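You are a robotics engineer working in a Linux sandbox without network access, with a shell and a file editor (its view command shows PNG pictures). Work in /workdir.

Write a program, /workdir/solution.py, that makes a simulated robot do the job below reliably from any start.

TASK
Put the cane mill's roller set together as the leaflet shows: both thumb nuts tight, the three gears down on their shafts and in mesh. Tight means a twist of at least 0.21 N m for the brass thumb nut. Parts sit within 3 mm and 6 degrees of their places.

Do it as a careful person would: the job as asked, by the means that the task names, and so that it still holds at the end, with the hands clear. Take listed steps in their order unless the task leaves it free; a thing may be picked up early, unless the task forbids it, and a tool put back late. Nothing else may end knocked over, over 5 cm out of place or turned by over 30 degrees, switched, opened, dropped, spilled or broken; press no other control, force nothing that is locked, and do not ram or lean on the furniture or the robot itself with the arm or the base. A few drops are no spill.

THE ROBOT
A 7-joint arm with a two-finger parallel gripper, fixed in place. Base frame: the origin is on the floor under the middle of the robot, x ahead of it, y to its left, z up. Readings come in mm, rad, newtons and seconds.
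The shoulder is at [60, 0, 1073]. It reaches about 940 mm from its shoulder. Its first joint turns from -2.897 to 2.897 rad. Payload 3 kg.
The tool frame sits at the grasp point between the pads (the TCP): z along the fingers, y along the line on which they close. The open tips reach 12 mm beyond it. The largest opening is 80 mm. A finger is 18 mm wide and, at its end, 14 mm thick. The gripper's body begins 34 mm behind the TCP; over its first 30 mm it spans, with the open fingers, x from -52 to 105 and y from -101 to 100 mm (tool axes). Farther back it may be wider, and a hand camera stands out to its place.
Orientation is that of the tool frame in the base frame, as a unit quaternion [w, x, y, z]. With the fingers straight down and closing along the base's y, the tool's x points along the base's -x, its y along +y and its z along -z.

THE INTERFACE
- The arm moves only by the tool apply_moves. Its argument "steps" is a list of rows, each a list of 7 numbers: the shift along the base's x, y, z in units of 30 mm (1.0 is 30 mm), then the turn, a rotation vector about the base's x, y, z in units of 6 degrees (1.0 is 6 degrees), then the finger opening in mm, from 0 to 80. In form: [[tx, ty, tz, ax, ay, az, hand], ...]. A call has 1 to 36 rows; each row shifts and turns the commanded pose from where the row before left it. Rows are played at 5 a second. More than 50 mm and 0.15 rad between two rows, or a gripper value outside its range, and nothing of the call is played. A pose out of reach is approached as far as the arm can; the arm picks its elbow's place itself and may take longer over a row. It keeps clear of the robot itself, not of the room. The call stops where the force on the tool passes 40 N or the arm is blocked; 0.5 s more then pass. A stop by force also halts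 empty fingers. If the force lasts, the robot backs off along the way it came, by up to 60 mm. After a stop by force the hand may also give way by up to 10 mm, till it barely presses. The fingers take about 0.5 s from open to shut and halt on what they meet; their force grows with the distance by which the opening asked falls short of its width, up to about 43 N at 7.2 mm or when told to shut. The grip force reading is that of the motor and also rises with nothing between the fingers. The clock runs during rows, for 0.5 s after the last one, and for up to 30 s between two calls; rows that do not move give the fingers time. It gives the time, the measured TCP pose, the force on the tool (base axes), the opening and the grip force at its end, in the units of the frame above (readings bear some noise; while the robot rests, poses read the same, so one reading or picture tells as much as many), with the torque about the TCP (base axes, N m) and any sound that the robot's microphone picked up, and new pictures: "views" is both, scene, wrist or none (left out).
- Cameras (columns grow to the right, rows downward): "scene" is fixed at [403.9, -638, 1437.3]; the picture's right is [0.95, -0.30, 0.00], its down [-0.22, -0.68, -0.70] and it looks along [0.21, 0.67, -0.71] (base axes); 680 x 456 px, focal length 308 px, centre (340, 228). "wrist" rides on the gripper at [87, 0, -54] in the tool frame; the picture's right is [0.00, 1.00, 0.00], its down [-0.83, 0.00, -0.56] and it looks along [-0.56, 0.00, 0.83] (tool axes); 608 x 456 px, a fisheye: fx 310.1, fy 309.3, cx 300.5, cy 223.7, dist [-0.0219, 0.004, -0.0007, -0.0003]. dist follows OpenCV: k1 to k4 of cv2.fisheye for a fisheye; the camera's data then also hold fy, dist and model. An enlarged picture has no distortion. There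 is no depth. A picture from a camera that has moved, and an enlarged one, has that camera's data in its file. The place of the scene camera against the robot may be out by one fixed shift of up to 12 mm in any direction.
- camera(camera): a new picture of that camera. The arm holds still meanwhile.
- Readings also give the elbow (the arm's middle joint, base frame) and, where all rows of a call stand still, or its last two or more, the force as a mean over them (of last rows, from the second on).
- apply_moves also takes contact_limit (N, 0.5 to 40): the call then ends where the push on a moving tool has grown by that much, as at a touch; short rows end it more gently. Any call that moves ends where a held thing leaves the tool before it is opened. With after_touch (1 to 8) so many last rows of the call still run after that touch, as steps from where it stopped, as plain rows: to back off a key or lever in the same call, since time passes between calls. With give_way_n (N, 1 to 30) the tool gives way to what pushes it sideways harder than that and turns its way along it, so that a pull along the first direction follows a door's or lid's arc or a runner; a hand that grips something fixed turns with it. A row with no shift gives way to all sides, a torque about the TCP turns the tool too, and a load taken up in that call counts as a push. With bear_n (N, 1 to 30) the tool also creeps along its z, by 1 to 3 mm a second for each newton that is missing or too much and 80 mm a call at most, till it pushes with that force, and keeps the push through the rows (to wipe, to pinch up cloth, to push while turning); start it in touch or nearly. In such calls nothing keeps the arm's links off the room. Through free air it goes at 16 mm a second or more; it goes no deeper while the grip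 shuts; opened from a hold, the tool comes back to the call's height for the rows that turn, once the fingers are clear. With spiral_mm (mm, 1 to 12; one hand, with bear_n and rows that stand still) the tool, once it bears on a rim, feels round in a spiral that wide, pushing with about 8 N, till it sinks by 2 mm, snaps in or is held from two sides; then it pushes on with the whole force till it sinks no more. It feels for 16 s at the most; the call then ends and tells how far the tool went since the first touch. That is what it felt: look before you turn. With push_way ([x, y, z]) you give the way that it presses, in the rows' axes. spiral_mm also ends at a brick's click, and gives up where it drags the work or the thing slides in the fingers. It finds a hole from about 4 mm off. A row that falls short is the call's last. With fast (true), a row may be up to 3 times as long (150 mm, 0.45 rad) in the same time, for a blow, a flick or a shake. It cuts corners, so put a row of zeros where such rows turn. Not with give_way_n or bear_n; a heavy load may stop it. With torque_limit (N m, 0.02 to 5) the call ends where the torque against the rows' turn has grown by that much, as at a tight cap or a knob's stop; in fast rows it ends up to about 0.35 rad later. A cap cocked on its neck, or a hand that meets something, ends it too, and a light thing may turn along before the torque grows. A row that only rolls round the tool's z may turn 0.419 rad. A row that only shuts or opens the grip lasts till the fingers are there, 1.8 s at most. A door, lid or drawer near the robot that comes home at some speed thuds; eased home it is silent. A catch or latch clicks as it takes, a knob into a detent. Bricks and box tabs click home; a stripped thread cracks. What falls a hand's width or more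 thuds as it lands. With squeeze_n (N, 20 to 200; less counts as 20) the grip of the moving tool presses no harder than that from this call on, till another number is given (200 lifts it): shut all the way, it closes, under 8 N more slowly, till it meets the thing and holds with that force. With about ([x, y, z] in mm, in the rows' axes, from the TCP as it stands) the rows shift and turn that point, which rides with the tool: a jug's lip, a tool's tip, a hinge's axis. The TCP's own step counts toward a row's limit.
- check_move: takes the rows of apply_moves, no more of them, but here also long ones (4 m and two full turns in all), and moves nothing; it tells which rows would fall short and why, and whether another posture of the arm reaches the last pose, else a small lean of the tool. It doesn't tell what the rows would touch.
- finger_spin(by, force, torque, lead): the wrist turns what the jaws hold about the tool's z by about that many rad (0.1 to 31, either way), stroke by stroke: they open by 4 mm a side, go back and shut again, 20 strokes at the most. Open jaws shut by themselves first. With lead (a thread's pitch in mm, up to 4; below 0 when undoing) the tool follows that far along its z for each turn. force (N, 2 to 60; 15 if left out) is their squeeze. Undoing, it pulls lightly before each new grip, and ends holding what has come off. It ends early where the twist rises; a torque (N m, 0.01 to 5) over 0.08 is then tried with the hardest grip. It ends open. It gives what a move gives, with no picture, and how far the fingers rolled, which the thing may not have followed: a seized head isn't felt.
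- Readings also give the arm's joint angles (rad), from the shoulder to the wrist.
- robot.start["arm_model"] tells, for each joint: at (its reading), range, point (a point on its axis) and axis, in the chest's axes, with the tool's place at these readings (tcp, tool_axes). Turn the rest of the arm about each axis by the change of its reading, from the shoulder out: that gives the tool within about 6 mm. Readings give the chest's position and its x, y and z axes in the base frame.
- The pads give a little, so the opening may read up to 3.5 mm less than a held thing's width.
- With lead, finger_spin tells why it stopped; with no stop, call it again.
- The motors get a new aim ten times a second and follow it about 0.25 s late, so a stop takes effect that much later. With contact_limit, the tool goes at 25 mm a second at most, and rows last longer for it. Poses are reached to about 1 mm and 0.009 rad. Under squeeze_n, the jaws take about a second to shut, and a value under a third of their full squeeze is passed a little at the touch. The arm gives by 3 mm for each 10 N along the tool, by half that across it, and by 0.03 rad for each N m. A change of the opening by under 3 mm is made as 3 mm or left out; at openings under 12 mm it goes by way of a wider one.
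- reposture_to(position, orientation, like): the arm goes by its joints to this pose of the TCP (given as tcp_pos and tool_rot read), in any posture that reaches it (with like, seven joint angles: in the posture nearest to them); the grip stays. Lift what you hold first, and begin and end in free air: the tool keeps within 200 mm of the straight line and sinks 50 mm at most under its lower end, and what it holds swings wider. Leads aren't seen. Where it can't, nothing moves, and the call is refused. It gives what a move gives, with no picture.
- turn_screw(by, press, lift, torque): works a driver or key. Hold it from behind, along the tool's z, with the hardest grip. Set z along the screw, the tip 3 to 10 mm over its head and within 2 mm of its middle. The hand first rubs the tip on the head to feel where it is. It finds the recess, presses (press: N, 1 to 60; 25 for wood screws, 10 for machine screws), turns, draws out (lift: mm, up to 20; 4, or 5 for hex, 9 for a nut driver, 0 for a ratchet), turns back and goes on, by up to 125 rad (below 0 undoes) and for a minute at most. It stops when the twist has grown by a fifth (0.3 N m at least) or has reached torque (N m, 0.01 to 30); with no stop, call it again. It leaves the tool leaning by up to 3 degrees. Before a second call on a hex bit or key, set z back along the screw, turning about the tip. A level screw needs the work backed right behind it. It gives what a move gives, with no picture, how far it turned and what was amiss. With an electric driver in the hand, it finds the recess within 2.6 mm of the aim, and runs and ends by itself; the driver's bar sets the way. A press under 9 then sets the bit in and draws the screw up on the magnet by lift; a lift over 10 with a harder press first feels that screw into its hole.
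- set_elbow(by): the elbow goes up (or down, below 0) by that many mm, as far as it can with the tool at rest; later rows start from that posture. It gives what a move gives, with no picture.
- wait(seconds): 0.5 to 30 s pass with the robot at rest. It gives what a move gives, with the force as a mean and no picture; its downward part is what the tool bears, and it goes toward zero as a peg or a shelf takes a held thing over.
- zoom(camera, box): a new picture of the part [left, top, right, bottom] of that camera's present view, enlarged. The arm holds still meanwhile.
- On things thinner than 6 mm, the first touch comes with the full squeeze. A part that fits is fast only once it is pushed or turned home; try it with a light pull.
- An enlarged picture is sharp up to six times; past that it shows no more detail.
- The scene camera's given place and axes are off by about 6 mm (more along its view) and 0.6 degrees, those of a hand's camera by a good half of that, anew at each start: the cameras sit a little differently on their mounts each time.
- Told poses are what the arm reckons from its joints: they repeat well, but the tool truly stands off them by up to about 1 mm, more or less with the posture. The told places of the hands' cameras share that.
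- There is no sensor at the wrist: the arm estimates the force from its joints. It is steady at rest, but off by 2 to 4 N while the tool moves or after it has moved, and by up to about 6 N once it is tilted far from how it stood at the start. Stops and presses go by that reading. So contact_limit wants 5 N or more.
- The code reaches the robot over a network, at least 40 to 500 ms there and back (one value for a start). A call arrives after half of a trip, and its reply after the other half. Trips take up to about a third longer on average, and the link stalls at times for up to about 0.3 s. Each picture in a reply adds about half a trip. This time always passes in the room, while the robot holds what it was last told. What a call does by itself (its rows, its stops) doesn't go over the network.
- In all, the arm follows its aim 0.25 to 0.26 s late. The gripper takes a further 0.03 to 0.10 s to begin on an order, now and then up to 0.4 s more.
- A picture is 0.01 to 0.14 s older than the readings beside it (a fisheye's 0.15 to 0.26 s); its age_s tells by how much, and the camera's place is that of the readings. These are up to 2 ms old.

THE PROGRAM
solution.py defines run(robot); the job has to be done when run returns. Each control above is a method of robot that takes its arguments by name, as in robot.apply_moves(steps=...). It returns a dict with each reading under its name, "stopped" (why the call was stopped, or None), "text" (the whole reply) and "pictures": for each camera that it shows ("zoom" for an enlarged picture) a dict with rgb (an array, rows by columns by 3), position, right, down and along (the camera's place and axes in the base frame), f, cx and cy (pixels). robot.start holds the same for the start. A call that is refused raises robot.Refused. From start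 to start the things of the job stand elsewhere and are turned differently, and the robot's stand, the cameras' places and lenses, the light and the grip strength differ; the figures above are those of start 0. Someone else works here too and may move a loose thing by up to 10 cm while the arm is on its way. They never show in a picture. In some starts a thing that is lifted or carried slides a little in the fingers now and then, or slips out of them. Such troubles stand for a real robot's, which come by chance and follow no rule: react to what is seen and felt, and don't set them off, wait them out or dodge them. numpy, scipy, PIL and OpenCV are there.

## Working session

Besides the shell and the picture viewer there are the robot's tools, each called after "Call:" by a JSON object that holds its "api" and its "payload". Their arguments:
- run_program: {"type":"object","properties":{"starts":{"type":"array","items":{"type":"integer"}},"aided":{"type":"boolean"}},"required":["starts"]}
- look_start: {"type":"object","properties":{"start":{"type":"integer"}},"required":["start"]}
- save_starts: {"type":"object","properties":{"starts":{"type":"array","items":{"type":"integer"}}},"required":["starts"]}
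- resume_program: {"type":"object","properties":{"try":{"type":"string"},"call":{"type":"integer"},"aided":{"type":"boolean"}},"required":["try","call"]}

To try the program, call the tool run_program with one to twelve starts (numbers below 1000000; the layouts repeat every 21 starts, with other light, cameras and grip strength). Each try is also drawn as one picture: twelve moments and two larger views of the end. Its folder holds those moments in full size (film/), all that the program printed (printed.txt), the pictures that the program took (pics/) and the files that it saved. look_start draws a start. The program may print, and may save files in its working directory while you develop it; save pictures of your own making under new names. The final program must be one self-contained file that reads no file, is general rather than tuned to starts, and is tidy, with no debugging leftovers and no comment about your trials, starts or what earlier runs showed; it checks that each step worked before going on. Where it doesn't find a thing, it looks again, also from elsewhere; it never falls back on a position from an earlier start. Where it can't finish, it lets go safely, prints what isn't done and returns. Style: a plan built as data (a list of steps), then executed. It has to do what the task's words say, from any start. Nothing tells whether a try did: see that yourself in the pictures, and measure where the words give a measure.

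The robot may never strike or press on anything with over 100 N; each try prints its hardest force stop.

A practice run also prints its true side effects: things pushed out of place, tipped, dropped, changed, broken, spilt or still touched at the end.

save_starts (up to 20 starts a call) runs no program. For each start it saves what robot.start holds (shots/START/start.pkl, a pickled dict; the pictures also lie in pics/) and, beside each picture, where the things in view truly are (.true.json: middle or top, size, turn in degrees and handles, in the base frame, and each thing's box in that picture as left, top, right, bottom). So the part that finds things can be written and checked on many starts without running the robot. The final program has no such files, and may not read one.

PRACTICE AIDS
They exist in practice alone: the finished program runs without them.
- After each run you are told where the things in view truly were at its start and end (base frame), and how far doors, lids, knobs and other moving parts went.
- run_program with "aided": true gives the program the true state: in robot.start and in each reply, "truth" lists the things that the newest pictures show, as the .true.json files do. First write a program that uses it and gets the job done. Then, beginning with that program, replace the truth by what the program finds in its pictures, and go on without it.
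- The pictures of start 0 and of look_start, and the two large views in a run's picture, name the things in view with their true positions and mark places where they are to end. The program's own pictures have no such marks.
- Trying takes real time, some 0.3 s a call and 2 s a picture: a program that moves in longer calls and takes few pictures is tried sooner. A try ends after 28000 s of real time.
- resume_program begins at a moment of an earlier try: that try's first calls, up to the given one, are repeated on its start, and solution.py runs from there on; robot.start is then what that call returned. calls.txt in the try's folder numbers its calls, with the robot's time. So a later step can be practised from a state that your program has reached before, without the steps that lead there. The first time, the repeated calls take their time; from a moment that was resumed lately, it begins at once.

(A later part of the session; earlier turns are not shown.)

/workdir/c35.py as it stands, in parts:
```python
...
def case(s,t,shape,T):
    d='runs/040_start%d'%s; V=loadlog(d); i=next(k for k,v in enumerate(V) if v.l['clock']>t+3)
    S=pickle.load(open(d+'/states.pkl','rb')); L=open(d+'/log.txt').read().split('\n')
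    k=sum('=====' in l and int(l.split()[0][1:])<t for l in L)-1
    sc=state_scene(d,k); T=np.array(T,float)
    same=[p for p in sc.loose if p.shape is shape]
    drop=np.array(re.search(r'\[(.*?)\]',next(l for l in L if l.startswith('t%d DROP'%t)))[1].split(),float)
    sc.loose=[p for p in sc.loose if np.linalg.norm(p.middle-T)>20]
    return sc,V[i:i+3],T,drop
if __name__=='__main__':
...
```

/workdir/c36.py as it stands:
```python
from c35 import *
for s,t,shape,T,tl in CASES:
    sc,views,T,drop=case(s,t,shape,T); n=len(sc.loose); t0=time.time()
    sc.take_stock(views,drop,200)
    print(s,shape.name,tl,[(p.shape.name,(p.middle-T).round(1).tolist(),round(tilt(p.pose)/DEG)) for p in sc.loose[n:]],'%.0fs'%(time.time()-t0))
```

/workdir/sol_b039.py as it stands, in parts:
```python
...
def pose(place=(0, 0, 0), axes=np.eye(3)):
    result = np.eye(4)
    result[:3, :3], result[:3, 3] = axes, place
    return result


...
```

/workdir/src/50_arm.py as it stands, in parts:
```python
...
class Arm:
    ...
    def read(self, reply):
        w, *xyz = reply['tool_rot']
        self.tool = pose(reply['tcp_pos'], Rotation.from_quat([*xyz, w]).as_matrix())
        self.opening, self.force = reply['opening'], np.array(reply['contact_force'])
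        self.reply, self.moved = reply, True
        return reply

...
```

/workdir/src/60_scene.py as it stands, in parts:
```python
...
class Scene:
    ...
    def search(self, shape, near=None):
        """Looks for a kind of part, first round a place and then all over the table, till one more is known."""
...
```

```bash
cd /workdir && cat src/70_grips.py src/75_hand.py
```

```text
# ---------------------------------------------------------------- choosing grips

PAD_MIDDLE, PAD_HALF, FINGERTIP = 3.0, 9.0, 12.0
MOST_LEAN, REGRIP_COST = 52 * DEG, 8.0
HOVER, CLOSE_UP = 55.0, 24.0
# The tool's pose in the part's axes, the part's width between the pads and across their whole face,
# and whether the part can be fitted in that grip.
Grip = namedtuple('Grip', 'tool width girth lasting')
# Where a part is taken: the width there, and how near to its foot the fingers may come.
HANDLES = {LARGE_ROLLER: (14, 85), SMALL_ROLLER: (14, 85), PLATE: (10, 8), NUT: (30, 4), BUSH: (32, 5),
           LARGE_GEAR: (24, 13.5), SMALL_GEAR: (24, 13.5)}


def grip_at(place, yaw, *turns):
    return functools.reduce(np.matmul, turns, upright_tool(place, yaw)) @ pose((0, 0, -PAD_MIDDLE))


@functools.cache
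def grips_of(shape, lying):
    width, floor = HANDLES[shape]
    at = (0, TAB_Y) if shape is PLATE else (0, 0)
    yaws = (0, np.pi) if shape is PLATE else np.arange(36) * 10 * DEG
    if not lying:
        return [Grip(grip_at((*at, floor + PAD_HALF * (np.cos(pitch) + abs(np.sin(pitch)))), yaw, spun(pitch, EY)),
                     width, width, True) for yaw in yaws for pitch in span(50 * DEG, 5 * DEG)]
    barrel = 2 * shape.radius
    places = [(floor + 11.5, 0, width)] + [(height, skew, barrel) for height in (50, 38, 26) for skew in span(0.35, 0.35)]
    return [Grip(grip_at((*at, height), yaw, spun(side * np.pi / 2, EY), spun(skew), spun(pitch, EY)), across,
                 across / np.cos(skew) + PAD_HALF * abs(np.tan(skew)), height > floor)
            for height, skew, across in places for yaw in yaws for side in (-1, 1) for pitch in span(50 * DEG, 7 * DEG)]


def backed(tool, by):
    return tool @ pose((0, 0, -by))


def lean_of(tool):
    return np.pi - tilt(tool)


def awkwardness(arm, tool):
    """What speaks against a pose of the tool, as far as the arm goes."""
    stretch = arm.stretch(tool)
    if lean_of(tool) > MOST_LEAN or stretch > FULL_LENGTH:
        return np.inf
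    twist = arm.attitude(tool)[2]
    if not TWIST_RANGE[0] <= twist <= TWIST_RANGE[1]:
        return np.inf
    return lean_of(tool) / (8 * DEG) + abs(twist - 20 * DEG) / (90 * DEG) + max(0, stretch - ARM_LENGTH + 6) ** 2 / 25


def crowding(scene, tool, width, opening, part=None):
    """What speaks against a pose of the hand, as far as its neighbours go.

    The fingers need room open and shut on a part, and the hand on its way there and away.
    """
    gaps = scene.hand_gaps(tool, opening)
    if gaps.min() < 0.7 or scene.gaps(carry(tool, finger_skin(round(width))), but=part).min() < 0.7:
        return np.inf
    for back, rise in ((CLOSE_UP, 0), (HOVER, 0), (HOVER, 35), (HOVER, 70), (0, 35), (0, 70)):
        if scene.gaps(carry(shifted(backed(tool, back), rise * UP), HAND_SKIN)).min() < 2.7:
            return np.inf
    return float((np.maximum(0, 6 - gaps) ** 2).sum() / 5)


def cheapest(scene, options, part=None):
    """Of (cost, tool, width, payload) options, the easiest as (cost, payload, opening); its cost is infinite if none will do."""
    best = (np.inf, None, None)
    costs = [cost + awkwardness(scene.arm, tool) for cost, tool, _, _ in options]
    for index in np.argsort(costs):
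        if costs[index] >= best[0]:
            break
        _, tool, width, payload = options[index]
        for spare, risk in ((14, 0), (7, 1.5)):
            total = costs[index] + risk + crowding(scene, tool, width, width + spare, part)
            if total < best[0]:
                best = (total, payload, width + spare)
    return best


def grip_options(scene, part, seat, shunned):
    """The grips on a part with their costs.  Those near the shunned tool poses count as harder."""
    for grip in grips_of(part.shape, part.lying):
        tool = part.pose @ grip.tool
        if tool[2, 2] < -np.cos(MOST_LEAN):
            cost = 3 * sum(apart(tool, other) < 25 and abs(tool[:3, 1] @ other[:3, 1]) > 0.85 for other in shunned)
            if not grip.lasting:
                cost += REGRIP_COST + abs(grip.tool[2, 3] - 50) / 8 + (grip.girth - grip.width) / 2
            if part.shape in (NUT, BUSH) and lean_of(grip.tool) > DEG:
                cost += 2 * REGRIP_COST + (lean_of(grip.tool) / (17 * DEG)) ** 2
            if part.shape is PLATE:
                cost += min(awkwardness(scene.arm, seat @ grip.tool), REGRIP_COST)
            yield cost, tool, grip.girth, grip


def choose_grip(scene, parts, seat, shunned):
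    """The easiest part to take as (part, grip, opening); the grip is None if there is no way to take any."""
    choices = [(*cheapest(scene, list(grip_options(scene, part, seat, shunned)), part), part) for part in parts]
    _, grip, opening, part = min(choices, key=lambda choice: choice[0])
    return part, grip, opening


def choose_goal(scene, goals, width):
    """Of (cost, pose) goals for the part in hand, the easiest as (pose, opening); None if none will do."""
    back = inverse(scene.held.pose)
    _, goal, opening = cheapest(scene, [(cost, shifted(goal @ back, 2 * UP), width, goal) for cost, goal in goals])
    return None if goal is None else (goal, opening)


def clear_spots(scene, size):
    """The best spots within easy reach for a thing of that size, as (cost, place)."""
    arm, spots = scene.arm, scene.spots(scene.frame[:3, 3], 560, 20, ())
    if scene.corner is not None:
        spots = spots[(carry(inverse(scene.corner), spots)[:, :2] > 70).all(1)]
    spots = spots[np.abs(np.linalg.norm((spots - arm.shoulder)[:, :2], axis=1) - 560) < 140]
    costs = np.linalg.norm((spots - arm.tool[:3, 3])[:, :2], axis=1) / 100
    for height, wanted, weight in ((10, 45 + size, 0.25), (130, 110, 0.05)):
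        gaps = [shape.gap(carry(inverse(where), spots + height * UP)) for shape, where in scene.things() + scene.trays]
        costs += weight * np.maximum(0, wanted - np.min(gaps, axis=0))
    return [(costs[index], np.r_[spots[index, :2], scene.support(spots[index])]) for index in np.argsort(costs)[:6]]


def bench_goals(scene, lying):
    """Ways to set the part in hand down, as (cost, pose) goals."""
    held, rests = scene.held, [(0, np.eye(4))]
    if lying:
        upward = heading(-held.pose[2, :3])
        rests = [(abs(slope) / (3 * DEG), spun(np.pi / 2 + slope, EY) @ spun(np.pi - upward) @ pose(-held.shape.middle))
                 for slope in span(20 * DEG, 5 * DEG)]
    goals = []
    for (cost, place), (extra, rest) in itertools.product(clear_spots(scene, held.shape.size), rests):
        for turned in all_round(12, rest):
            goal = shifted(turned, place - carry(rest, held.shape.cloud)[:, 2].min() * UP)
            if scene.gaps(carry(shifted(goal, 7 * UP), held.shape.cloud)).min() > 5:
                goals += [(cost + extra + lift, shifted(goal, lift * UP)) for lift in (0, 6)]
    return goals


# ---------------------------------------------------------------- taking, holding and letting go

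SLID, SWUNG = (0.04, 0.3, 2, 0.004, 0.001, 0.03), (3, 0.3, 2, 0.01, 0.1, 0.05)
SOFT_GRIP, NUT_GRIP, FULL_GRIP = 20, 22, 200
STIRS = (2.2, 3.0, 3.8, 3.0, 4.5)
WOUND_UP, STROKE, NUT_OPENING = 180 * DEG, 265 * DEG, 40.0


def followed(tool, shape, before, after):
    """The tool's pose moved along with a part; the turn of a round part about its own axis is left out."""
    if shape is not PLATE:
        after = pose(after[:3, 3], swing(before[:3, 2], after[:3, 2]) @ before[:3, :3])
    return after @ inverse(before) @ tool


def centred(shape, hold):
    """A part's pose in the tool's axes once the pads have squared it up between them."""
    line = hold @ pose((0, TAB_Y, 0)) if shape is PLATE else hold
    point = line[:3, 3] + line[:3, 2] * ((PAD_MIDDLE * UP - line[:3, 3]) @ line[:3, 2])
    if shape is PLATE:
        squared = swing(hold[:3, 1], EY * np.sign(hold[1, 1]))
    else:
        squared = swing(hold[:3, 2], unit(hold[:3, 2] * (1, 0, 1)))
    return pose(point * (1, 0, 1), squared) @ pose(-point) @ hold


class Hand:
    """Takes parts, keeps track of how they sit in the fingers, and lets them go."""

    def __init__(self, scene):
        self.scene, self.arm = scene, scene.arm
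        self.grip, self.shunned = None, []

    def sight(self, part, views, within):
        """Measures a loose part again with one more view, and tells it from its look-alikes."""
        scene, expected = self.scene, part.shape
        views.append(self.arm.look(part.middle, expected.size + within + 6))
        blockers, found = scene.things(but=part), []
        for shape in next(kind for kind, _ in SEARCHES if expected in kind):
            for rest in [rests_of(shape)[part.lying]] if shape in ROLLERS else rests_of(shape):
                guess = part.pose if rest.rock or shape in ROLLERS else pose(part.middle - shape.middle)
                match = locate(shape, guess, views, within, 0.15 if shape is PLATE else np.pi, rest.freedom, blockers,
                               rock=rest.rock * (1 if rest.doubt else 0.5))
                found.append((merit(shape, match, views[-1:], blockers) - rest.doubt, shape, match.pose))
        # A bush has all the outline of a nut, and a bore besides.
        worth, shape, where = max(found, key=lambda seen: seen[0] + 0.04 * (seen[1] is expected) + 0.08 * (seen[1] is BUSH))
        if worth < 0.49:
            scene.doubt(part)
            raise Trouble(f'the {expected.name} was not where it had been')
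        part.shape, part.pose = shape, where
        if shape is not expected:
            raise Trouble(f'what was taken for a {expected.name} is a {shape.name}')
        sunk = scene.support(part.middle) - where[2, 3]
        if abs(sunk) < 2 and tilt(where) < 1 * DEG:
            part.pose = fit(shape, shifted(levelled(where), sunk * UP), views, RESTING, 1.5, blockers).pose

    def approach(self, shape, seat):
        """Brings the open fingers just short of a part of that kind; gives the part and the pose to take it in."""
        scene, arm = self.scene, self.arm
        if not any(part.shape is shape for part in scene.loose):
            scene.search(shape)
        parts = [part for part in scene.loose if part.shape is shape]
        if not parts:
            raise Trouble(f'no {shape.name} was found')
        parts = [part for part in parts if scene.on_frame(part)] or parts
        for _ in range(3):
            part, grip, opening = choose_grip(scene, parts, seat, self.shunned)
            if grip is None:
                scene.doubt(part)
                raise Trouble(f'there is no way to take the {shape.name}')
            self.grip, parts, planned, views = grip, [part], part.pose, []
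            scene.travel(backed(planned @ self.grip.tool, HOVER), opening)
            self.sight(part, views, 14)
            tool = followed(planned @ self.grip.tool, shape, planned, part.pose)
            if awkwardness(arm, tool) + crowding(scene, tool, self.grip.girth, opening, part) < np.inf:
                break
        arm.reach(backed(tool, CLOSE_UP))
        self.sight(part, views, 4)
        tool = followed(planned @ self.grip.tool, shape, planned, part.pose)
        if arm.miss(tool)[1] > 12 * DEG:
            raise Trouble(f'the {shape.name} lies otherwise than it seemed')
        return part, tool

    def take(self, shape, seat):
        scene, arm = self.scene, self.arm
        part, tool = self.approach(shape, seat)
        opening = arm.hand
        arm.go(tool, stride=8, contact_limit=10)
        if arm.miss(tool)[0] < 3.5:
            arm.set_opening(0, squeeze_n=FULL_GRIP)
        if not self.gripping():
            self.shunned.append(tool)
            arm.set_opening(opening)
            arm.reach(backed(tool, HOVER))
            raise Trouble(f'the fingers did not get round the {shape.name}')
        scene.loose.remove(part)
        scene.held = Part(shape, centred(shape, inverse(arm.tool) @ part.pose))
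        if part.lying and self.grip.lasting:
            return self.raise_roller()
        purchase = self.purchase()
        arm.reach(shifted(arm.aim, 30 * UP), stride=10)
        self.measure()
        if self.purchase() < 0.5 * purchase:
            self.lower(part.pose, -3)
            self.let_go(opening)
            raise Trouble(f'the {shape.name} nearly slid out of the fingers')

    def purchase(self):
        """How far the part reaches in between the fingers."""
        held = self.scene.held
        return FINGERTIP - carry(held.pose, held.shape.cloud)[:, 2].min()

    def gripping(self):
        return self.arm.hand == 0 and -5.2 < self.arm.opening - self.grip.width < 1.6

    def measure(self, sway=10 * DEG):
        """Finds how the part sits in the fingers now; gives how far its foot has moved there."""
        arm, held = self.arm, self.scene.held
        view = arm.look(carry(arm.tool, held.middle if sway < 1 else (0, 0, 30)), held.shape.size + 10 + 20 * sway)
        if not self.gripping():
            raise Trouble(f'the {held.shape.name} left the fingers')
        start, pads, closing = view.tool @ held.pose, view.tool @ pose(PAD_MIDDLE * UP), view.tool[:3, 1]
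        across = unit(np.cross(closing, UP))
        axes = np.array([across, closing, np.cross(across, closing)]).T
        slid, _ = best_of(held.shape, [view], [start], np.outer(np.arange(-32, 15), axes[:, 2]), 1.5)
        swings = [pads @ spun(angle, EY) @ inverse(pads) @ start for angle in span(sway, 2.5 * DEG)]
        swung, _ = best_of(held.shape, [view], swings, square_grid(9, 1.5) @ axes[:, [0, 2, 1]].T, 1.5)
        matches = [fit(held.shape, guess, [view], freedom, 2, axes=axes) for guess, freedom in ((slid, SLID), (swung, SWUNG))]
        worths = [merit(held.shape, match, [view], (), least=24) for match in matches]
        if max(worths) < 0.5 and sway < 1:
            return self.measure(100 * DEG)
        if max(worths) < 0.38:
            raise Trouble(f'the {held.shape.name} could not be made out in the fingers')
        has_swung = np.linalg.norm(matches[1].pose[:3, 2] - start[:3, 2]) > 2.5 * DEG
        best = matches[int(worths[1] > worths[0] + (0.07 if has_swung else 0.15))]
        before, held.pose = held.pose, inverse(view.tool) @ best.pose
        return float(np.linalg.norm((held.pose - before)[:3, 3]))

    def raise_roller(self):
        """Lets a roller that was lying swing down in a soft grip till it hangs in line with the fingers."""
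        scene, arm = self.scene, self.arm
        arm.set_opening(0, squeeze_n=SOFT_GRIP)
        arm.reach(arm.drawn_in(shifted(arm.aim, 120 * UP)), stride=8)
        self.measure(100 * DEG)
        yaw = arm.bearing(arm.aim[:3, 3]) + np.clip(arm.attitude(arm.aim)[2], -70 * DEG, 110 * DEG)
        for height in (150, 180, 210, 240, 270):
            start, pitch = arm.drawn_in(upright_tool((*arm.aim[:2, 3], scene.level + height), yaw), 620), 0.0
            if all(scene.room(start @ spun(angle, EY), 20) > CLEARANCE for angle in span(MOST_LEAN, MOST_LEAN / 3)):
                break
        scene.travel(start)
        for _ in range(5):
            arm.wait(1.0)
            self.measure(40 * DEG)
            foot = -scene.held.pose[:3, 2]
            slant = np.arctan2(foot[0], foot[2])
            if abs(slant) < 7 * DEG or abs(pitch) == MOST_LEAN:
                break
            pitch = np.clip(pitch + slant, -MOST_LEAN, MOST_LEAN)
            arm.reach(start @ spun(pitch, EY))
        arm.set_opening(0, squeeze_n=FULL_GRIP)
        arm.reach(start)
        self.measure()

    def tool_for(self, goal, height=0.0):
        return shifted(goal @ inverse(self.scene.held.pose), height * UP)

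    def over(self, goal, height):
        """The pose that has the part's foot at a height over its goal, with the tool turned as it is."""
        arm = self.arm
        return pose(goal[:3, 3] + height * UP - arm.tool[:3, :3] @ self.scene.held.pose[:3, 3], arm.aim[:3, :3])

    def lower(self, goal, height, limit=6.5, stride=2.0):
        """Lowers the part to a height over its goal or till it bears; gives the height that it has reached."""
        self.arm.go(self.over(goal, height), stride=stride, contact_limit=limit)
        return self.height_over(goal)

    def sink(self, goal, depth):
        """Lowers the part to a height over its goal, and stirs it under a light push where it catches on a rim."""
        height = self.lower(goal, depth)
        for radius in STIRS:
            if height < depth + 2:
                return
            self.arm.stir(self.over(goal, height - 2.5), radius)
            height = self.lower(goal, depth)
        if height > depth + 2:
            raise Trouble(f'the {self.scene.held.shape.name} caught on a rim')

    def height_over(self, goal):
        if not self.gripping():
            raise Trouble(f'the {self.scene.held.shape.name} left the fingers')
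        return (self.arm.tool @ self.scene.held.pose - goal)[2, 3]

    def wound(self, foot, twist):
        """The pose for gripping a nut with its foot at that place, with the wrist wound up so far."""
        return upright_tool(foot + (HANDLES[NUT][1] + FINGERTIP) * UP, self.arm.bearing(foot) + twist)

    def held_fast(self):
        """Whether the part in the fingers withstands a light pull."""
        arm = self.arm
        start, end = arm.tool, shifted(arm.aim, 8 * UP)
        for _ in range(2):
            arm.go(end, stride=1.5, contact_limit=6.5)
        return (arm.tool - start)[2, 3] < 3.5

    def pinch_nut(self, squeeze):
        self.arm.set_opening(0, squeeze_n=squeeze)
        if not self.gripping():
            raise Trouble('the nut is not between the fingers')

    def stroke(self, drop):
        """Turns the nut through the wrist's range and opens.  The soft grip slips on it once it is well tight."""
        self.pinch_nut(NUT_GRIP)
        stopped = self.arm.roll(STROKE, drop)
        self.arm.set_opening(NUT_OPENING)
        if stopped:
            raise Trouble(f'the wrist was stopped: {stopped}')

    def resists(self, twist):
        """Whether the nut bears that twist.  The wrist first takes up its own slack."""
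        arm = self.arm
        arm.roll(5 * DEG)
        self.pinch_nut(FULL_GRIP)
        stopped = arm.play([arm.aim @ spun(k * 3 * DEG) for k in range(1, 6)], torque_limit=twist)
        return 'torque' in (stopped or '')

    def let_go(self, opening, back=HOVER):
        """Opens the fingers and backs off; gives the part, which is now a loose one."""
        scene, arm = self.scene, self.arm
        part = Part(scene.held.shape, arm.tool @ scene.held.pose)
        arm.set_opening(opening)
        scene.held = None
        scene.loose.append(part)
        arm.reach(backed(arm.aim, back), stride=15)
        return part

    def set_down(self):
        """Puts the part on a clear spot, where it can be taken in a better grip."""
        scene, shape = self.scene, self.scene.held.shape
        choice = choose_goal(scene, bench_goals(scene, not self.grip.lasting), self.grip.width)
        if choice is None:
            raise Trouble(f'there is no place to set the {shape.name} down')
        goal, opening = choice
        scene.travel(self.tool_for(goal, 30))
        self.measure()
        self.arm.reach(self.tool_for(goal, 10))
        self.lower(goal, -9)
        self.let_go(opening)

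    def recover(self):
        """After any trouble: gets clear of the work, and looks for a part that has left the fingers."""
        scene, arm = self.scene, self.arm
        arm.wait(1.0)
        arm.aim, place = arm.tool, arm.tool[:3, 3]
        lost = scene.held if not self.gripping() else None
        if lost:
            scene.held = None
        if arm.hand == 0 and not scene.held:
            arm.set_opening(self.grip.width + 8)
        arm.go(arm.drawn_in(shifted(arm.aim, 45 * UP)), stride=10, contact_limit=20)
        scene.unwind()
        if lost:
            scene.search(lost.shape, place)
```

```bash
cd /workdir && cat src/80_fitter.py; cat x_dev.py x_log.py x_drop.py; cat c14.py
```

```text
# ---------------------------------------------------------------- fitting the parts

SEATED = 3.5
NUT_DROP, NUT_TWIST = 1.25 * STROKE / (2 * np.pi), 0.23
TAPS = [1.2 * level(angle * DEG) for angle in (0, 180, 90, 270, 45, 225)]
STRADDLE = 20.0
ATTEMPTS = 8


class Fitter:
    """Carries out the steps of the plan."""

    def __init__(self, robot):
        self.arm = Arm(robot)
        self.scene = Scene(self.arm)
        self.hand = Hand(self.scene)

    def carry_out(self, step):
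        """After a trouble the step is begun again, after every second one with a fresh grip."""
        self.scene.unwind()
        for attempt in range(ATTEMPTS):
            try:
                if attempt:
                    self.hand.recover()
                if attempt % 2 == 0 and self.scene.held:
                    self.hand.set_down()
                return step.action(self, step)
            except Trouble as trouble:
                print(f'{step.name}: {trouble}')
        raise Trouble(f'{step.name} did not work out')

    def leave(self):
        """Sets down what is still in the fingers and takes the hand clear."""
        scene, arm = self.scene, self.arm
        if arm.hand == 0:
            self.hand.recover()
        if scene.held:
            self.hand.set_down()
        if scene.frame is not None:
            scene.travel(arm.station(arm.bearing(scene.frame[:3, 3]), 450, scene.level + 330), opening=80)

    # Finding the places

    def fitted_on(self, step, shapes):
        """The index of the fitted part of those kinds that is nearest to the step's seat."""
        fitted = self.scene.fitted
        return min((k for k in range(len(fitted)) if fitted[k][0] in shapes), key=lambda k: apart(fitted[k][1], step.seat))

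    def remeasure(self, index, middle, half):
        """Measures a fitted part again from a view of the spot at that height on it; gives its pose."""
        scene = self.scene
        shape, where = scene.fitted[index]
        view = self.arm.look(carry(scene.frame @ where, middle * UP), half)
        blockers = scene.assembly()[:index + 1] + scene.assembly()[index + 2:] + scene.in_hand(view.tool)
        match = locate(shape, scene.frame @ levelled(where), [view], 6, np.pi, blockers=blockers)
        if match.share > 0.55 and match.count > 20:
            scene.fitted[index] = shape, inverse(scene.frame) @ match.pose
        return scene.frame @ scene.fitted[index][1]

    def goals(self, step):
        """The poses in which a part would do on its seat."""
        seat = self.scene.frame @ step.seat
        if step.shape in GEARS:
            square = self.scene.frame @ self.scene.fitted[self.fitted_on(step, ROLLERS)][1]
            seat = flat(*square[:2, 3], seat[2, 3], heading(square[:3, 0]))
        if step.shape is BUSH:
            seat = shifted(seat, BUSH_BODY * UP)
        if step.shape is NUT:
            return [(0, pose(seat[:3, 3], (self.hand.wound(seat[:3, 3], WOUND_UP) @ self.scene.held.pose)[:3, :3]))]
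        return [(0, seat @ turned) for turned in all_round(1 if step.shape is PLATE else 4 if step.shape in GEARS else 36)]

    def goal_for(self, step):
        """The goal and the opening to let go with; None if the part has to be taken in another grip."""
        hold = self.scene.held.pose
        askew = (step.shape in (NUT, BUSH) and lean_of(hold) > 3 * DEG
                 or step.shape is NUT and np.linalg.norm(hold[:2, 3]) > 1.5)
        if self.hand.grip.lasting and not askew:
            return choose_goal(self.scene, self.goals(step), self.hand.grip.width)
        return None

    def fetch(self, step):
        """Takes a part and brings it within sight of its seat; gives its goal and the opening to let go with."""
        scene, hand = self.scene, self.hand
        for _ in range(4):
            if not scene.held:
                hand.take(step.shape, scene.frame @ step.seat)
            choice = self.goal_for(step)
            if choice:
                mark = carry(scene.frame, (*step.seat[:2, 3], ROLLER_FOOT + ROLLER_LENGTH))
                scene.follow_frame(hand.tool_for(choice[0]), mark if step.shape in (BUSH, *GEARS) else None)
                if step.shape in (BUSH, *GEARS):
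                    self.remeasure(self.fitted_on(step, ROLLERS), ROLLER_LENGTH - 7, 18)
                if step.shape is SMALL_GEAR:
                    self.remeasure(self.fitted_on(step, [LARGE_GEAR]), GEAR_THICK, 42)
                hand.measure()
                choice = self.goal_for(step)
            if choice:
                return choice
            hand.set_down()
        raise Trouble(f'no grip on the {step.shape.name} reaches its seat')

    # Feeling the way in

    def bring(self, goal, height):
        self.scene.travel(self.hand.tool_for(goal, height))
        self.line_up(goal, height)

    def line_up(self, goal, height):
        """Makes up for how the part has slid in the fingers on its way to a height over its goal."""
        for _ in range(2):
            if self.hand.measure() < 0.4:
                break
            self.arm.reach(self.hand.tool_for(goal, height))

    def feel_in(self, goal, depth, spiral):
        """Lowers the part to a height over its goal.  Where it catches, it taps round, then feels in a spiral."""
        arm, hand = self.arm, self.hand
        height = hand.lower(goal, depth - SEATED)
        for count, aside in enumerate(TAPS):
            if height < depth + SEATED:
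                return
            hand.lower(shifted(goal, aside), height + 2)
            if count % 3 == 0 and hand.measure() > 0.8:
                arm.go(hand.tool_for(shifted(goal, aside), hand.height_over(goal)), contact_limit=10)
            height = hand.lower(shifted(goal, aside), depth - SEATED, limit=6.5 + count)
        if height > depth + SEATED:
            hand.lower(goal, height + 1)
            arm.play([arm.aim] * 2, bear_n=spiral, spiral_mm=2.5, push_way=[0, 0, -1])
            height = hand.lower(goal, depth - SEATED)
        if height > depth + SEATED:
            raise Trouble(f'the {self.scene.held.shape.name} caught {height:.0f} mm over its seat')

    def confirm(self, step, goal, part):
        """Looks at a part that was let go on its seat, and counts it as fitted if it is down there."""
        scene, shape = self.scene, step.shape
        view = self.arm.look(carry(goal, shape.middle), shape.size + 12)
        blockers, play = scene.things(but=part), 3 * DEG if shape in (*ROLLERS, PLATE) else 0.001
        starts = [goal @ pose(axes=turn(way)) for way in square_grid(play, 1.5 * DEG)]
        guess, _ = best_of(shape, [view], starts, np.outer(np.arange(-2, 36), UP), 1.5, blockers)
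        match = fit(shape, guess, [view], (0.2, 0.2, 3, play, play, 0.1), 2.5, blockers)
        if merit(shape, match, [view], blockers) < 0.42 or apart(match.pose, goal) > 4:
            raise Trouble(f'the {shape.name} does not show on its seat')
        part.pose = match.pose
        if (match.pose - goal)[2, 3] > SEATED:
            raise Trouble(f'the {shape.name} is not down on its seat')
        scene.loose.remove(part)
        yaw = heading((goal if shape is PLATE else match.pose)[:3, 0])
        scene.fitted.append((shape, inverse(scene.frame) @ flat(*goal[:3, 3], yaw)))

    def finish(self, step, goal, opening):
        if self.hand.lower(goal, -9, limit=8) < -6.5:
            raise Trouble(f'the {step.shape.name} found nothing to rest on')
        self.confirm(step, goal, self.hand.let_go(opening))

    # The actions

    def take_stock(self, step):
        scene = self.scene
        views = scene.find_frame()
        scene.find_corner(views)
        scene.find_leaflet(views)
        scene.calibrate()
        scene.find_corner(views)
        views += scene.survey(*SURVEYS[0][1])
        scene.find_leaflet(views)
        scene.take_stock(views, scene.frame[:3, 3], 680)
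        scene.find_trays(views)

    def stand_roller(self, step):
        goal, opening = self.fetch(step)
        alone = not self.scene.fitted
        self.bring(goal, 45 if alone else ROLLER_LENGTH + 15)
        if self.hand.lower(goal, 17, limit=9, stride=5) > 21:
            raise Trouble('the roller met something on its way down')
        self.line_up(goal, 17)
        self.feel_in(goal, 0, spiral=10)
        self.finish(step, goal, opening)

    def lay_plate(self, step):
        goal, opening = self.fetch(step)
        self.bring(goal, 40)
        self.feel_in(goal, 0, spiral=8)
        self.finish(step, goal, opening)

    def thread_bush(self, step):
        """Slides a bush down its shaft as far as it goes lightly, and lets it go there."""
        goal, opening = self.fetch(step)
        shaft = self.scene.frame @ self.scene.fitted[self.fitted_on(step, ROLLERS)][1]
        over_shaft = pose((*shaft[:2, 3], goal[2, 3]), goal[:3, :3])
        self.bring(over_shaft, 33)
        self.feel_in(over_shaft, 16, spiral=6)
        self.hand.sink(over_shaft, 4)
        self.hand.sink(goal, -4.5)
        return self.hand.let_go(opening, BUSH_HEIGHT + 4)

    def press_bush(self, step):
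        """Presses a bush home with the fingertips on its flange, one to each side of the shaft."""
        scene, arm = self.scene, self.arm
        seat = scene.frame @ step.seat
        down = [part for part in scene.loose if part.shape is BUSH and np.linalg.norm((part.pose - seat)[:3, 3]) < SEATED]
        part = down[0] if down else self.thread_bush(step)
        tips = carry(pose(axes=arm.aim[:3, :3]), (-np.clip(100 * arm.aim[2, 0], -PAD_HALF, PAD_HALF), 0, FINGERTIP))
        home = pose(seat[:3, 3] + BUSH_HEIGHT * UP - tips, arm.aim[:3, :3])
        arm.reach(shifted(home, max(part.pose[2, 3] - seat[2, 3] + 4, 10) * UP), opening=STRADDLE, stride=10)
        for push in (10, 20, 28):
            arm.go(shifted(home, -12 * UP), stride=1.5, contact_limit=push)
            height = (arm.tool - home)[2, 3]
            if height < 2.8:
                break
        part.pose = shifted(seat, (height - 1) * UP)
        arm.reach(shifted(home, HOVER * UP), stride=15)
        if height > SEATED + 1:
            raise Trouble('the bush does not go home')
        self.confirm(step, seat, part)

    def mesh_gear(self, step):
        scene, hand = self.scene, self.hand
        goal, opening = self.fetch(step)
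        self.bring(goal, 25)
        if step.shape is SMALL_GEAR:
            hand.lower(goal, 20)
            self.feel_in(goal, 13, spiral=8)
            driver = scene.fitted[self.fitted_on(step, [LARGE_GEAR])][1]
            yaw = heading(scene.frame[:3, 0]) - heading(driver[:3, 0]) * LARGE_GEAR.teeth / SMALL_GEAR.teeth
            if hand.height_over(goal) > 10.5:
                goal = goal @ spun(wrap(yaw - heading(goal[:3, 0]), 2 * np.pi / SMALL_GEAR.teeth))
                self.arm.go(hand.tool_for(goal, 13.5))
        self.feel_in(goal, 0, spiral=10)
        self.finish(step, goal, opening)

    def start_nut(self, step):
        """Sets a nut on its stud and gives it a first turn; gives the place of its foot once the thread has taken it."""
        scene, arm, hand = self.scene, self.arm, self.hand
        goal, _ = self.fetch(step)
        self.bring(goal, 12)
        height = hand.lower(goal, -2, stride=1.2)
        if not 2 < height < 9:
            raise Trouble('the nut did not meet its stud')
        arm.go(shifted(arm.aim, -UP))
        arm.roll(STROKE, NUT_DROP)
        if not hand.held_fast():
            raise Trouble('the thread did not take the nut')
        arm.set_opening(NUT_OPENING)
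        scene.held = None
        scene.fitted.append((NUT, step.seat))
        return goal[:3, 3] + (height - NUT_DROP) * UP

    def run_down(self, step, foot):
        """Turns a nut that stands between the open fingers till it has twice borne the twist; tells whether it has."""
        hand, borne = self.hand, 0
        seat = (self.scene.frame @ step.seat)[2, 3]
        for height in np.arange(max(foot[2] - seat, 0), -7 * NUT_DROP, -NUT_DROP):
            self.arm.wind(hand.wound(np.r_[foot[:2], seat + max(height, 0)], WOUND_UP))
            borne += height <= 0 and hand.resists(NUT_TWIST)
            hand.stroke(np.clip(height, 0, NUT_DROP))
            if borne == 2:
                return True
        return False

    def nut_on(self, step):
        """Looks at a nut on its stud from two sides; gives the place of its foot."""
        scene, views = self.scene, []
        seat = scene.frame @ step.seat
        for twist in (-85 * DEG, 95 * DEG):
            scene.travel(backed(self.hand.wound(seat[:3, 3], twist), HOVER), NUT_OPENING)
            views.append(self.arm.look(carry(seat, NUT.middle), 40))
        blockers = scene.assembly()[:-1]
        match = locate(NUT, seat, views, 14, freedom=ANY_LEVEL, blockers=blockers, heights=(0, 2, 4, 6))
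        if merit(NUT, match, views, blockers) < 0.42:
            scene.follow_frame(self.arm.aim)
            raise Trouble('the nut does not show on its stud')
        return match.pose[:3, 3]

    def screw_nut(self, step):
        """Runs a nut down till it bears the twist and is seen to sit on the plate."""
        scene, arm = self.scene, self.arm
        firm = scene.fitted[-1][1] is not step.seat and self.run_down(step, self.start_nut(step))
        for _ in range(3):
            foot = self.nut_on(step)
            if firm and foot[2] < (scene.frame @ step.seat)[2, 3] + 2.5:
                return
            tool = self.hand.wound(foot, 95 * DEG)
            arm.reach(backed(tool, CLOSE_UP))
            arm.go(tool, stride=8, contact_limit=10)
            firm = self.run_down(step, foot)
        if not firm:
            scene.fitted.pop()
            scene.loose.append(Part(NUT, pose(foot)))
        raise Trouble('the nut does not come tight')


# ---------------------------------------------------------------- the plan

Step = namedtuple('Step', 'name action shape seat', defaults=(None, None))
GEAR_FOOT = ROLLER_FOOT + ROUND_TOP

PLAN = [
    Step('find the frame and the parts', Fitter.take_stock),
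    Step('large roller', Fitter.stand_roller, LARGE_ROLLER, flat(*SHAFTS[0], ROLLER_FOOT)),
    Step('first small roller', Fitter.stand_roller, SMALL_ROLLER, flat(*SHAFTS[1], ROLLER_FOOT)),
    Step('second small roller', Fitter.stand_roller, SMALL_ROLLER, flat(*SHAFTS[2], ROLLER_FOOT)),
    Step('bearing plate', Fitter.lay_plate, PLATE, flat(0, 0, POST_TOP)),
    Step('first thumb nut', Fitter.screw_nut, NUT, flat(*POSTS[0], POST_TOP + PLATE_THICK)),
    Step('second thumb nut', Fitter.screw_nut, NUT, flat(*POSTS[1], POST_TOP + PLATE_THICK)),
    Step('bush of the large roller', Fitter.press_bush, BUSH, flat(*SHAFTS[0], POST_TOP)),
    Step('bush of the first small roller', Fitter.press_bush, BUSH, flat(*SHAFTS[1], POST_TOP)),
    Step('bush of the second small roller', Fitter.press_bush, BUSH, flat(*SHAFTS[2], POST_TOP)),
    Step('large gear', Fitter.mesh_gear, LARGE_GEAR, flat(*SHAFTS[0], GEAR_FOOT)),
    Step('first small gear', Fitter.mesh_gear, SMALL_GEAR, flat(*SHAFTS[1], GEAR_FOOT)),
    Step('second small gear', Fitter.mesh_gear, SMALL_GEAR, flat(*SHAFTS[2], GEAR_FOOT)),
]


def run(robot):
    fitter, left = Fitter(robot), list(PLAN)
    try:
        while left:
            fitter.carry_out(left[0])
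            left.pop(0)
    except (Trouble, robot.Refused) as trouble:
        print(f'Stopped: {trouble}')
    try:
        fitter.leave()
    except (Trouble, robot.Refused) as trouble:
        print(f'The hand could not be taken clear: {trouble}')
    print('Not done: ' + ', '.join(step.name for step in left) if left else 'The roller set is assembled.')


# ---- dev only
import pickle
np.set_printoptions(precision=2, suppress=True, linewidth=170)
LOG = []
_run = run
_zoom = Arm.zoom
def _logged_zoom(self, box):
    v = _zoom(self, box)
    v.index = len(LOG)
    LOG.append(dict(jpg=cv2.imencode('.jpg', v.rgb, [1, 97])[1], f=v.focal, c=v.centre + .5, tool=v.tool, opening=self.opening, mount=self.mount.copy(), fits=[], clock=self.reply['clock']))
    return v
Arm.zoom = _logged_zoom
_fit = fit
def fit(shape, start, views, *a, **k):
    m = _fit(shape, start, views, *a, **k)
    for v in views:
        if hasattr(v, 'index'): LOG[v.index]['fits'].append((shape.name, m.pose, m.share, start))
    return m
def show(w): return '[%.2f %.2f %.2f] yaw %.1f tilt %.1f' % (*w[:3, 3], heading(w[:3, 0]) / DEG, tilt(w) / DEG)
def dump(): pickle.dump(LOG, open('log.pkl', 'wb'))
def run(robot):
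    try: go(robot)
    finally: dump()
def resumed(robot):
    if 'arm_model' not in robot.start or 'wrist' not in robot.start.get('pictures',{}):
        r=robot.camera(camera='wrist'); d=dict(robot.start); d.update(r); d.setdefault('arm_model',dict(point=[0,[60,0,0]])); d.setdefault('chest position',[0,0,1073]); robot.start=d
# ---- dev logging
import time, traceback, resource
_LINES = []
def say(*a):
    _LINES.append(' '.join(str(x) for x in a))
def dump():
    pickle.dump(LOG, open('log.pkl', 'wb')); open('log.txt', 'w').write('\n'.join(_LINES) + '\n')
def _wrap(cls, name, after=None):
    f = getattr(cls, name)
    def g(self, *a, **k):
        arm = self if isinstance(self, Arm) else self.arm
        try: r = f(self, *a, **k)
        except Trouble as e:
            
            if not hasattr(e, 'told'): say('t%d v%d' % (arm.reply['clock'], len(LOG) - 1), name, 'TROUBLE', e, _ms(2))
            e.told = 1; raise
        txt = after(self, r, *a, **k) if after else ''
        if txt is not None: say('t%d v%d' % (arm.reply['clock'], len(LOG) - 1), name, txt)
        return r
    setattr(cls, name, g)
def _st(arm): return '%s F%s op%.1f g%.0f %s' % (arm.tool[:3, 3], arm.force, arm.opening, arm.reply['finger_force'], arm.reply.get('sound') or '')
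def _play(self, r, poses, **k):
    if r or k or self.reply.get('sound'): return '%s %s %s' % (k, _st(self) + (' M%s' % np.array(self.reply['moment']) if 'torque_limit' in k else ''), (r or '')[:90] if 'changed by as much' not in (r or '') else 'TOUCH')
_wrap(Arm, 'play', _play)
_merit = merit
_M = []
def merit(shape, match, views, blockers, **k):
    r = _merit(shape, match, views, blockers, **k); _M.append('%.2f' % r); return r
def _ms(n):
    r = ','.join(_M[-n:]); del _M[:]; return 'm' + r
_wrap(Hand, 'sight', lambda s, r, p, v, w: '%s %s %s' % (p.shape.name, show(p.pose), _ms(1 if p.shape is PLATE else 2)))
_wrap(Hand, 'approach', lambda s, r, *a: 'lean%.0f tw%.0f d%.0f lasting %s op%.0f' % (lean_of(r[1]) / DEG, s.arm.attitude(r[1])[2] / DEG, s.arm.stretch(r[1]), s.grip.lasting, s.arm.hand))
_wrap(Hand, 'measure', lambda s, r, *a: '%s slant %.1f moved %.2f %s' % (s.scene.held.pose[:3, 3], np.arctan2(-s.scene.held.pose[0, 2], -s.scene.held.pose[2, 2]) / DEG, r, _ms(2)))
_wrap(Hand, 'lower', lambda s, r, g, h, *a, **k: 'to %.1f: %s' % (h, (s.arm.tool @ s.scene.held.pose - g)[:3, 3]))
def _roll(s, r, a, adv=0):
    if a > 1 and s.hand == 0: return '%s F%s M%s op%.1f g%.0f miss %.1f %s' % (s.tool[:3, 3], s.force, np.array(s.reply['moment']), s.opening, s.reply['finger_force'], s.miss(s.aim)[1] / DEG, s.reply.get('sound') or '')
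_wrap(Hand, 'held_fast', lambda s, r: str(r))
_wrap(Arm, 'reposture', lambda s, r, t: str(s.reply['joint angles']) + str(s.miss(t)))
_wrap(Fitter, 'nut_on', lambda s, r, st: '%s %s' % (r - (s.scene.frame @ st.seat)[:3, 3], _ms(1)))
_KNOWN = ('clock','tcp_pos','tool_rot','contact_force','mean force','moment','opening','finger_force','joint angles','elbow','chest position','chest axes','taken','stops so far',"joints allow a turn about the tool's z of")
_read = Arm.read
def _logged_read(self, r):
    extra = [l for l in r.get('text', '').split('\n') if any(w in l for w in ('sound', 'hear', 'thud', 'click', 'crack', 'short', 'microph'))]
    if extra: say('t%d' % r['clock'], 'EXTRA', [l[:140] for l in extra], [k for k in r if k not in _KNOWN])
    return _read(self, r)
Arm.read = _logged_read
_wrap(Arm, 'roll', _roll); _wrap(Arm, 'stir', lambda s, r, m, rad: str(rad))
_wrap(Hand, 'resists', lambda s, r, *a: str(r))
_wrap(Hand, 'set_down'); _wrap(Hand, 'recover')
_wrap(Scene, 'follow_frame', lambda s, r, *a: '%s sh%.2f' % (show(s.frame), LOG[-1]['fits'][-1][2]))
_wrap(Scene, 'search', lambda s, r, sh, *a: '%s missing %d %s' % (sh.name, s.missing(sh), [show(p.pose) for p in s.loose if p.shape is sh]))
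_wrap(Fitter, 'remeasure', lambda s, r, i, *a: '%s sh%.2f' % (show(s.scene.fitted[i][1]), LOG[-1]['fits'][-1][2]))
_wrap(Fitter, 'confirm', lambda s, r, st, g, p: '%s tilt %.1f %s' % ((p.pose - g)[:3, 3], tilt(p.pose) / DEG, _ms(1)))
def _state(f):
    sc = f.scene
    return dict(mount=f.arm.mount.copy(), level=sc.level, frame=sc.frame, leaflet=sc.leaflet, corner=sc.corner, wall=sc.wall, shoulder=f.arm.shoulder, trays=[(a.name, b) for a, b in sc.trays], loose=[(p.shape.name, p.pose) for p in sc.loose], fitted=[(a.name, b) for a, b in sc.fitted])
_STATES = []
_CALLS = [0]
def _done(s, r, step):
    _STATES.append((step.name, _CALLS[0], _state(s))); pickle.dump(_STATES, open('states.pkl', 'wb'))
    dump(); return '===== %s done; call %d cpu %.0f rss %d dq %.0f' % (step.name, _CALLS[0], time.process_time(), resource.getrusage(0).ru_maxrss // 1024, (s.arm.reply['joint angles'][0] - s.arm.bearing(s.arm.tool[:3, 3])) / DEG) + (' missing %s' % {k.name: s.scene.missing(k) for k in STOCK if s.scene.missing(k)} if step.shape is None else '')
_wrap(Fitter, 'carry_out', _done)
def go(robot):
    for n in 'apply_moves zoom wait finger_spin camera reposture_to check_move set_elbow'.split():
        def counted(f):
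            def g(*a, **k):
                _CALLS[0] += 1; return f(*a, **k)
            return g
        setattr(robot, n, counted(getattr(robot, n)))
    try: _run(robot)
    except Exception:
        say(traceback.format_exc()); raise

# ---- dev: practice of the recovery from drops
import random
_D = dict(left=None, scene=None, done=set(), step=None)
_play1 = Arm.play
def _dropping(self, poses, **k):
    sc = _D['scene']
    if sc and sc.held and self.hand == 0 and _D['left'] is not None and not k:
        prev = self.aim
        for i, p in enumerate(poses[:33]):
            _D['left'] -= np.linalg.norm((p - prev)[:3, 3]); prev = p
            if _D['left'] <= 0:
                _D['left'] = None; _D['done'].add(_D['step'])
                batch = (poses + [poses[-1]] * 2)[:i + 3]
                rows = self.rows(batch)
                for r in rows[i:]: r[6] = float(self.opening + 10)
                self.read(self.robot.apply_moves(steps=rows)); self.aim = self.tool
                w = p @ sc.held.pose
                say('t%d' % self.reply['clock'], 'DROP', sc.held.shape.name, show(w), 'over', carry(w, sc.held.shape.cloud)[:, 2].min() - sc.level, 'in frame', carry(inverse(sc.frame), w[:3, 3]))
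                self.set_opening(0); self.wait(2.0)
                r = self.robot.camera(camera='scene')
                say('   truth', [(t.get('name'), t.get('centre'), t.get('tilt')) for t in _things(r) if sc.held.shape.name.split()[-1] in str(t.get('name'))])
                return 'the held thing left the tool (test)'
    return _play1(self, poses, **k)
Arm.play = _dropping
_take = Hand.take
def _armed_take(self, shape, seat):
    _D['left'] = None; r = _take(self, shape, seat); _D['scene'] = self.scene
    if _D['step'] not in _D['done'] and _D['on']: _D['left'] = random.uniform(5, 330)
    return r
Hand.take = _armed_take
ATTEMPTS = 4
def _run(robot):
    random.seed(int(robot.start['tcp_pos'][0] * 10))
    f = Fitter(robot); fails = 0
    for step in PLAN:
        _D['step'] = step.name; _D['on'] = random.random() < (0.35 if step.shape in (*ROLLERS, PLATE) else 0.7)
        try: f.carry_out(step)
        except Trouble as e:
            say('FAILED', step.name); print('FAILED', step.name); fails += 1; dump()
            if f.scene.held: f.hand.set_down()
            if step.shape in (*ROLLERS, PLATE) or fails == 3: break
    f.leave()
_print = print
def print(*a):
    if 'FAILED' in a[0]: _print(*a)
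def _things(r):
    t = r.get('truth') or []
    if isinstance(t, dict): t = t.get('things') or [x for v in t.values() for x in (v.get('things', []) if isinstance(v, dict) else v if isinstance(v, list) else [])]
    return [x for x in t if isinstance(x, dict)]
from dev import *
import time
SEATS=[(LARGE_ROLLER,flat(*SHAFTS[0],ROLLER_FOOT))]+[(SMALL_ROLLER,flat(*s,ROLLER_FOOT)) for s in SHAFTS[1:]]+[(PLATE,flat(0,0,POST_TOP))]+[(NUT,flat(*s,POST_TOP+6)) for s in POSTS]+[(BUSH,flat(*s,POST_TOP)) for s in SHAFTS]+[(g,flat(*s,123.3)) for g,s in zip((LARGE_GEAR,SMALL_GEAR,SMALL_GEAR),SHAFTS)]
for s in map(int,sys.argv[1:]):
    sc=stored_scene(s); arm=sc.arm; t0=time.time(); out=[]
    for sh,seat in SEATS:
        P=[p for p in sc.loose if p.shape is sh]; nm=sh.name[0]+sh.name.split()[-1][0]
        try: p,g,op=choose_grip(sc,P,sc.frame@seat,[])
        except Exception as e: out.append(nm+' NOGRIP'); sc.fitted.append((sh,seat)); continue
        t=p.pose@g.tool; room=np.sort(sc.hand_gaps(t,op)); txt=''
        if lean_of(t)>9*DEG or p.lying or op-g.girth<10 or arm.stretch(t)>712: txt+='%s lean%d tw%d d%d sp%d r%.1f%s'%('L' if p.lying else '',lean_of(t)/DEG,arm.attitude(t)[2]/DEG,arm.stretch(t),op-g.girth,room[0],'' if g.lasting else ' h%d g%d'%(g.tool[2,3],g.girth-g.width))
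        sc.loose.remove(p); arm.tool=t
        if not g.lasting:
            sc.held=Part(sh,centred(sh,inverse(g.tool))); r=choose_goal(sc,bench_goals(sc,True),g.width); txt+=' bench %s'%(r and (round(arm.distance(r[0][:3,3])),round(lean_of(r[0]@g.tool)/DEG)),)
        sc.held=Part(sh,inverse(g.tool if sh not in ROLLERS else grip_at((0,0,94),0)))
        n=1 if sh is PLATE else 4 if sh in GEARS else 36
        r=choose_goal(sc,[(0,sc.frame@seat@w) for w in all_round(n)],HANDLES[sh][0])
        if r is None: txt+=' NOGOAL bench %s'%(choose_goal(sc,bench_goals(sc,False),g.width) is not None)
        else:
            t=r[0]@inverse(sc.held.pose); room=np.sort(sc.hand_gaps(t,r[1]))
            if arm.stretch(t)>712 or room[0]<1.2: txt+=' >sp%d d%d r%.1f'%(r[1]-HANDLES[sh][0],arm.stretch(t),room[0])
        if txt: out.append(nm+' '+txt)
        sc.held=None; sc.fitted.append((sh,seat))
    print(s,' | '.join(out),'(%.0fs)'%(time.time()-t0),flush=True)
```

```bash
cd /workdir && export OMP_NUM_THREADS=1 OPENBLAS_NUM_THREADS=1 && python - <<'E'
s=open('c35.py').read()
s=s.replace("    sc.loose=[p for p in sc.loose if np.linalg.norm(p.middle-T)>20]\n",
"""    j=next(n for n,l in enumerate(L) if l.startswith('t%d DROP'%t))
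    sl=next(l for l in L[:j][::-1] if ' sight ' in l and 'TROUBLE' not in l)
    at=np.array(re.search(r'\\[(.*?)\\]',sl)[1].split(),float)
    if same: sc.loose.remove(min(same,key=lambda p:np.linalg.norm(p.pose[:3,3]-at)))
    sc.loose=[p for p in sc.loose if np.linalg.norm(p.middle-T)>20]
""")
open('c35.py','w').write(s)
E
(python c36.py > /tmp/c36.out 2>&1 &); python c14.py 0 1 2 3 4 5 6 7 8 9 10 11 12 13 14 15 16 17 18 19 2>&1; cat /tmp/c36.out
```

```text
0 sr L lean31 tw33 d718 sp14 r4.3 h24 g5 bench (604, 30) | bb  >sp14 d544 r0.0 | bb  >sp14 d504 r0.0 | bb  >sp14 d576 r0.0 (43s)
1 lr L lean3 tw109 d562 sp14 r5.0 | bb  >sp14 d524 r0.0 | bb  >sp14 d545 r0.0 | bb  >sp14 d477 r0.0 (41s)
2 sr  lean15 tw19 d705 sp14 r4.0 | bb  >sp14 d544 r0.0 | bb  >sp14 d510 r0.0 | bb  >sp14 d582 r0.0 (42s)
3 lr L lean2 tw73 d397 sp14 r5.0 | sr L lean22 tw51 d705 sp14 r3.2 h36 g0 bench (465, 23) | bb  >sp14 d575 r0.0 | bb  >sp14 d620 r0.0 | bb  >sp14 d599 r0.0 (43s)
4 sr  lean34 tw10 d708 sp14 r4.0 | sr L lean14 tw44 d713 sp14 r5.2 h49 g0 bench (505, 14) | bp  NOGOAL bench True | tn  lean0 tw-39 d616 sp7 r3.0 | bb  >sp14 d620 r0.0 | bb  >sp14 d670 r0.0 | bb  >sp14 d632 r0.0 (42s)
5 tn  lean20 tw27 d705 sp14 r2.9 | tn  lean30 tw179 d712 sp14 r2.6 | bb  >sp14 d617 r0.0 | bb  >sp14 d664 r0.0 | bb  >sp14 d597 r0.0 (43s)
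6 sr  lean14 tw16 d700 sp14 r4.0 | bb  >sp14 d537 r0.0 | bb  >sp14 d575 r0.0 | bb  >sp14 d573 r0.0 (43s)
7 bb  >sp14 d562 r0.0 | bb  >sp14 d513 r0.0 | bb  >sp14 d552 r0.0 (41s)
8 sr  lean24 tw7 d708 sp14 r4.0 | bb  >sp14 d481 r0.0 | bb  >sp14 d472 r0.0 | bb  >sp14 d531 r0.0 (41s)
9 sr  lean20 tw18 d707 sp14 r4.0 | sr NOGRIP | tn  lean10 tw17 d700 sp14 r4.1 | bb  >sp14 d518 r0.0 | bb  >sp14 d554 r0.0 | bb  >sp14 d482 r0.0 | sg  lean10 tw70 d426 sp14 r1.5 (45s)
10 bb  >sp14 d496 r0.0 | bb  >sp14 d511 r0.0 | bb  >sp14 d545 r0.0 (39s)
11 bb  >sp14 d471 r0.0 | bb  >sp14 d431 r0.0 | bb  >sp14 d503 r0.0 | sg  lean10 tw87 d548 sp14 r1.5 (48s)
12 bb  >sp14 d532 r0.0 | bb  >sp14 d486 r0.0 | bb  >sp14 d554 r0.0 (37s)
Still running in the background as job /tmp/bash_jobs.1000/28de7dc46757 (pid 15353).
```

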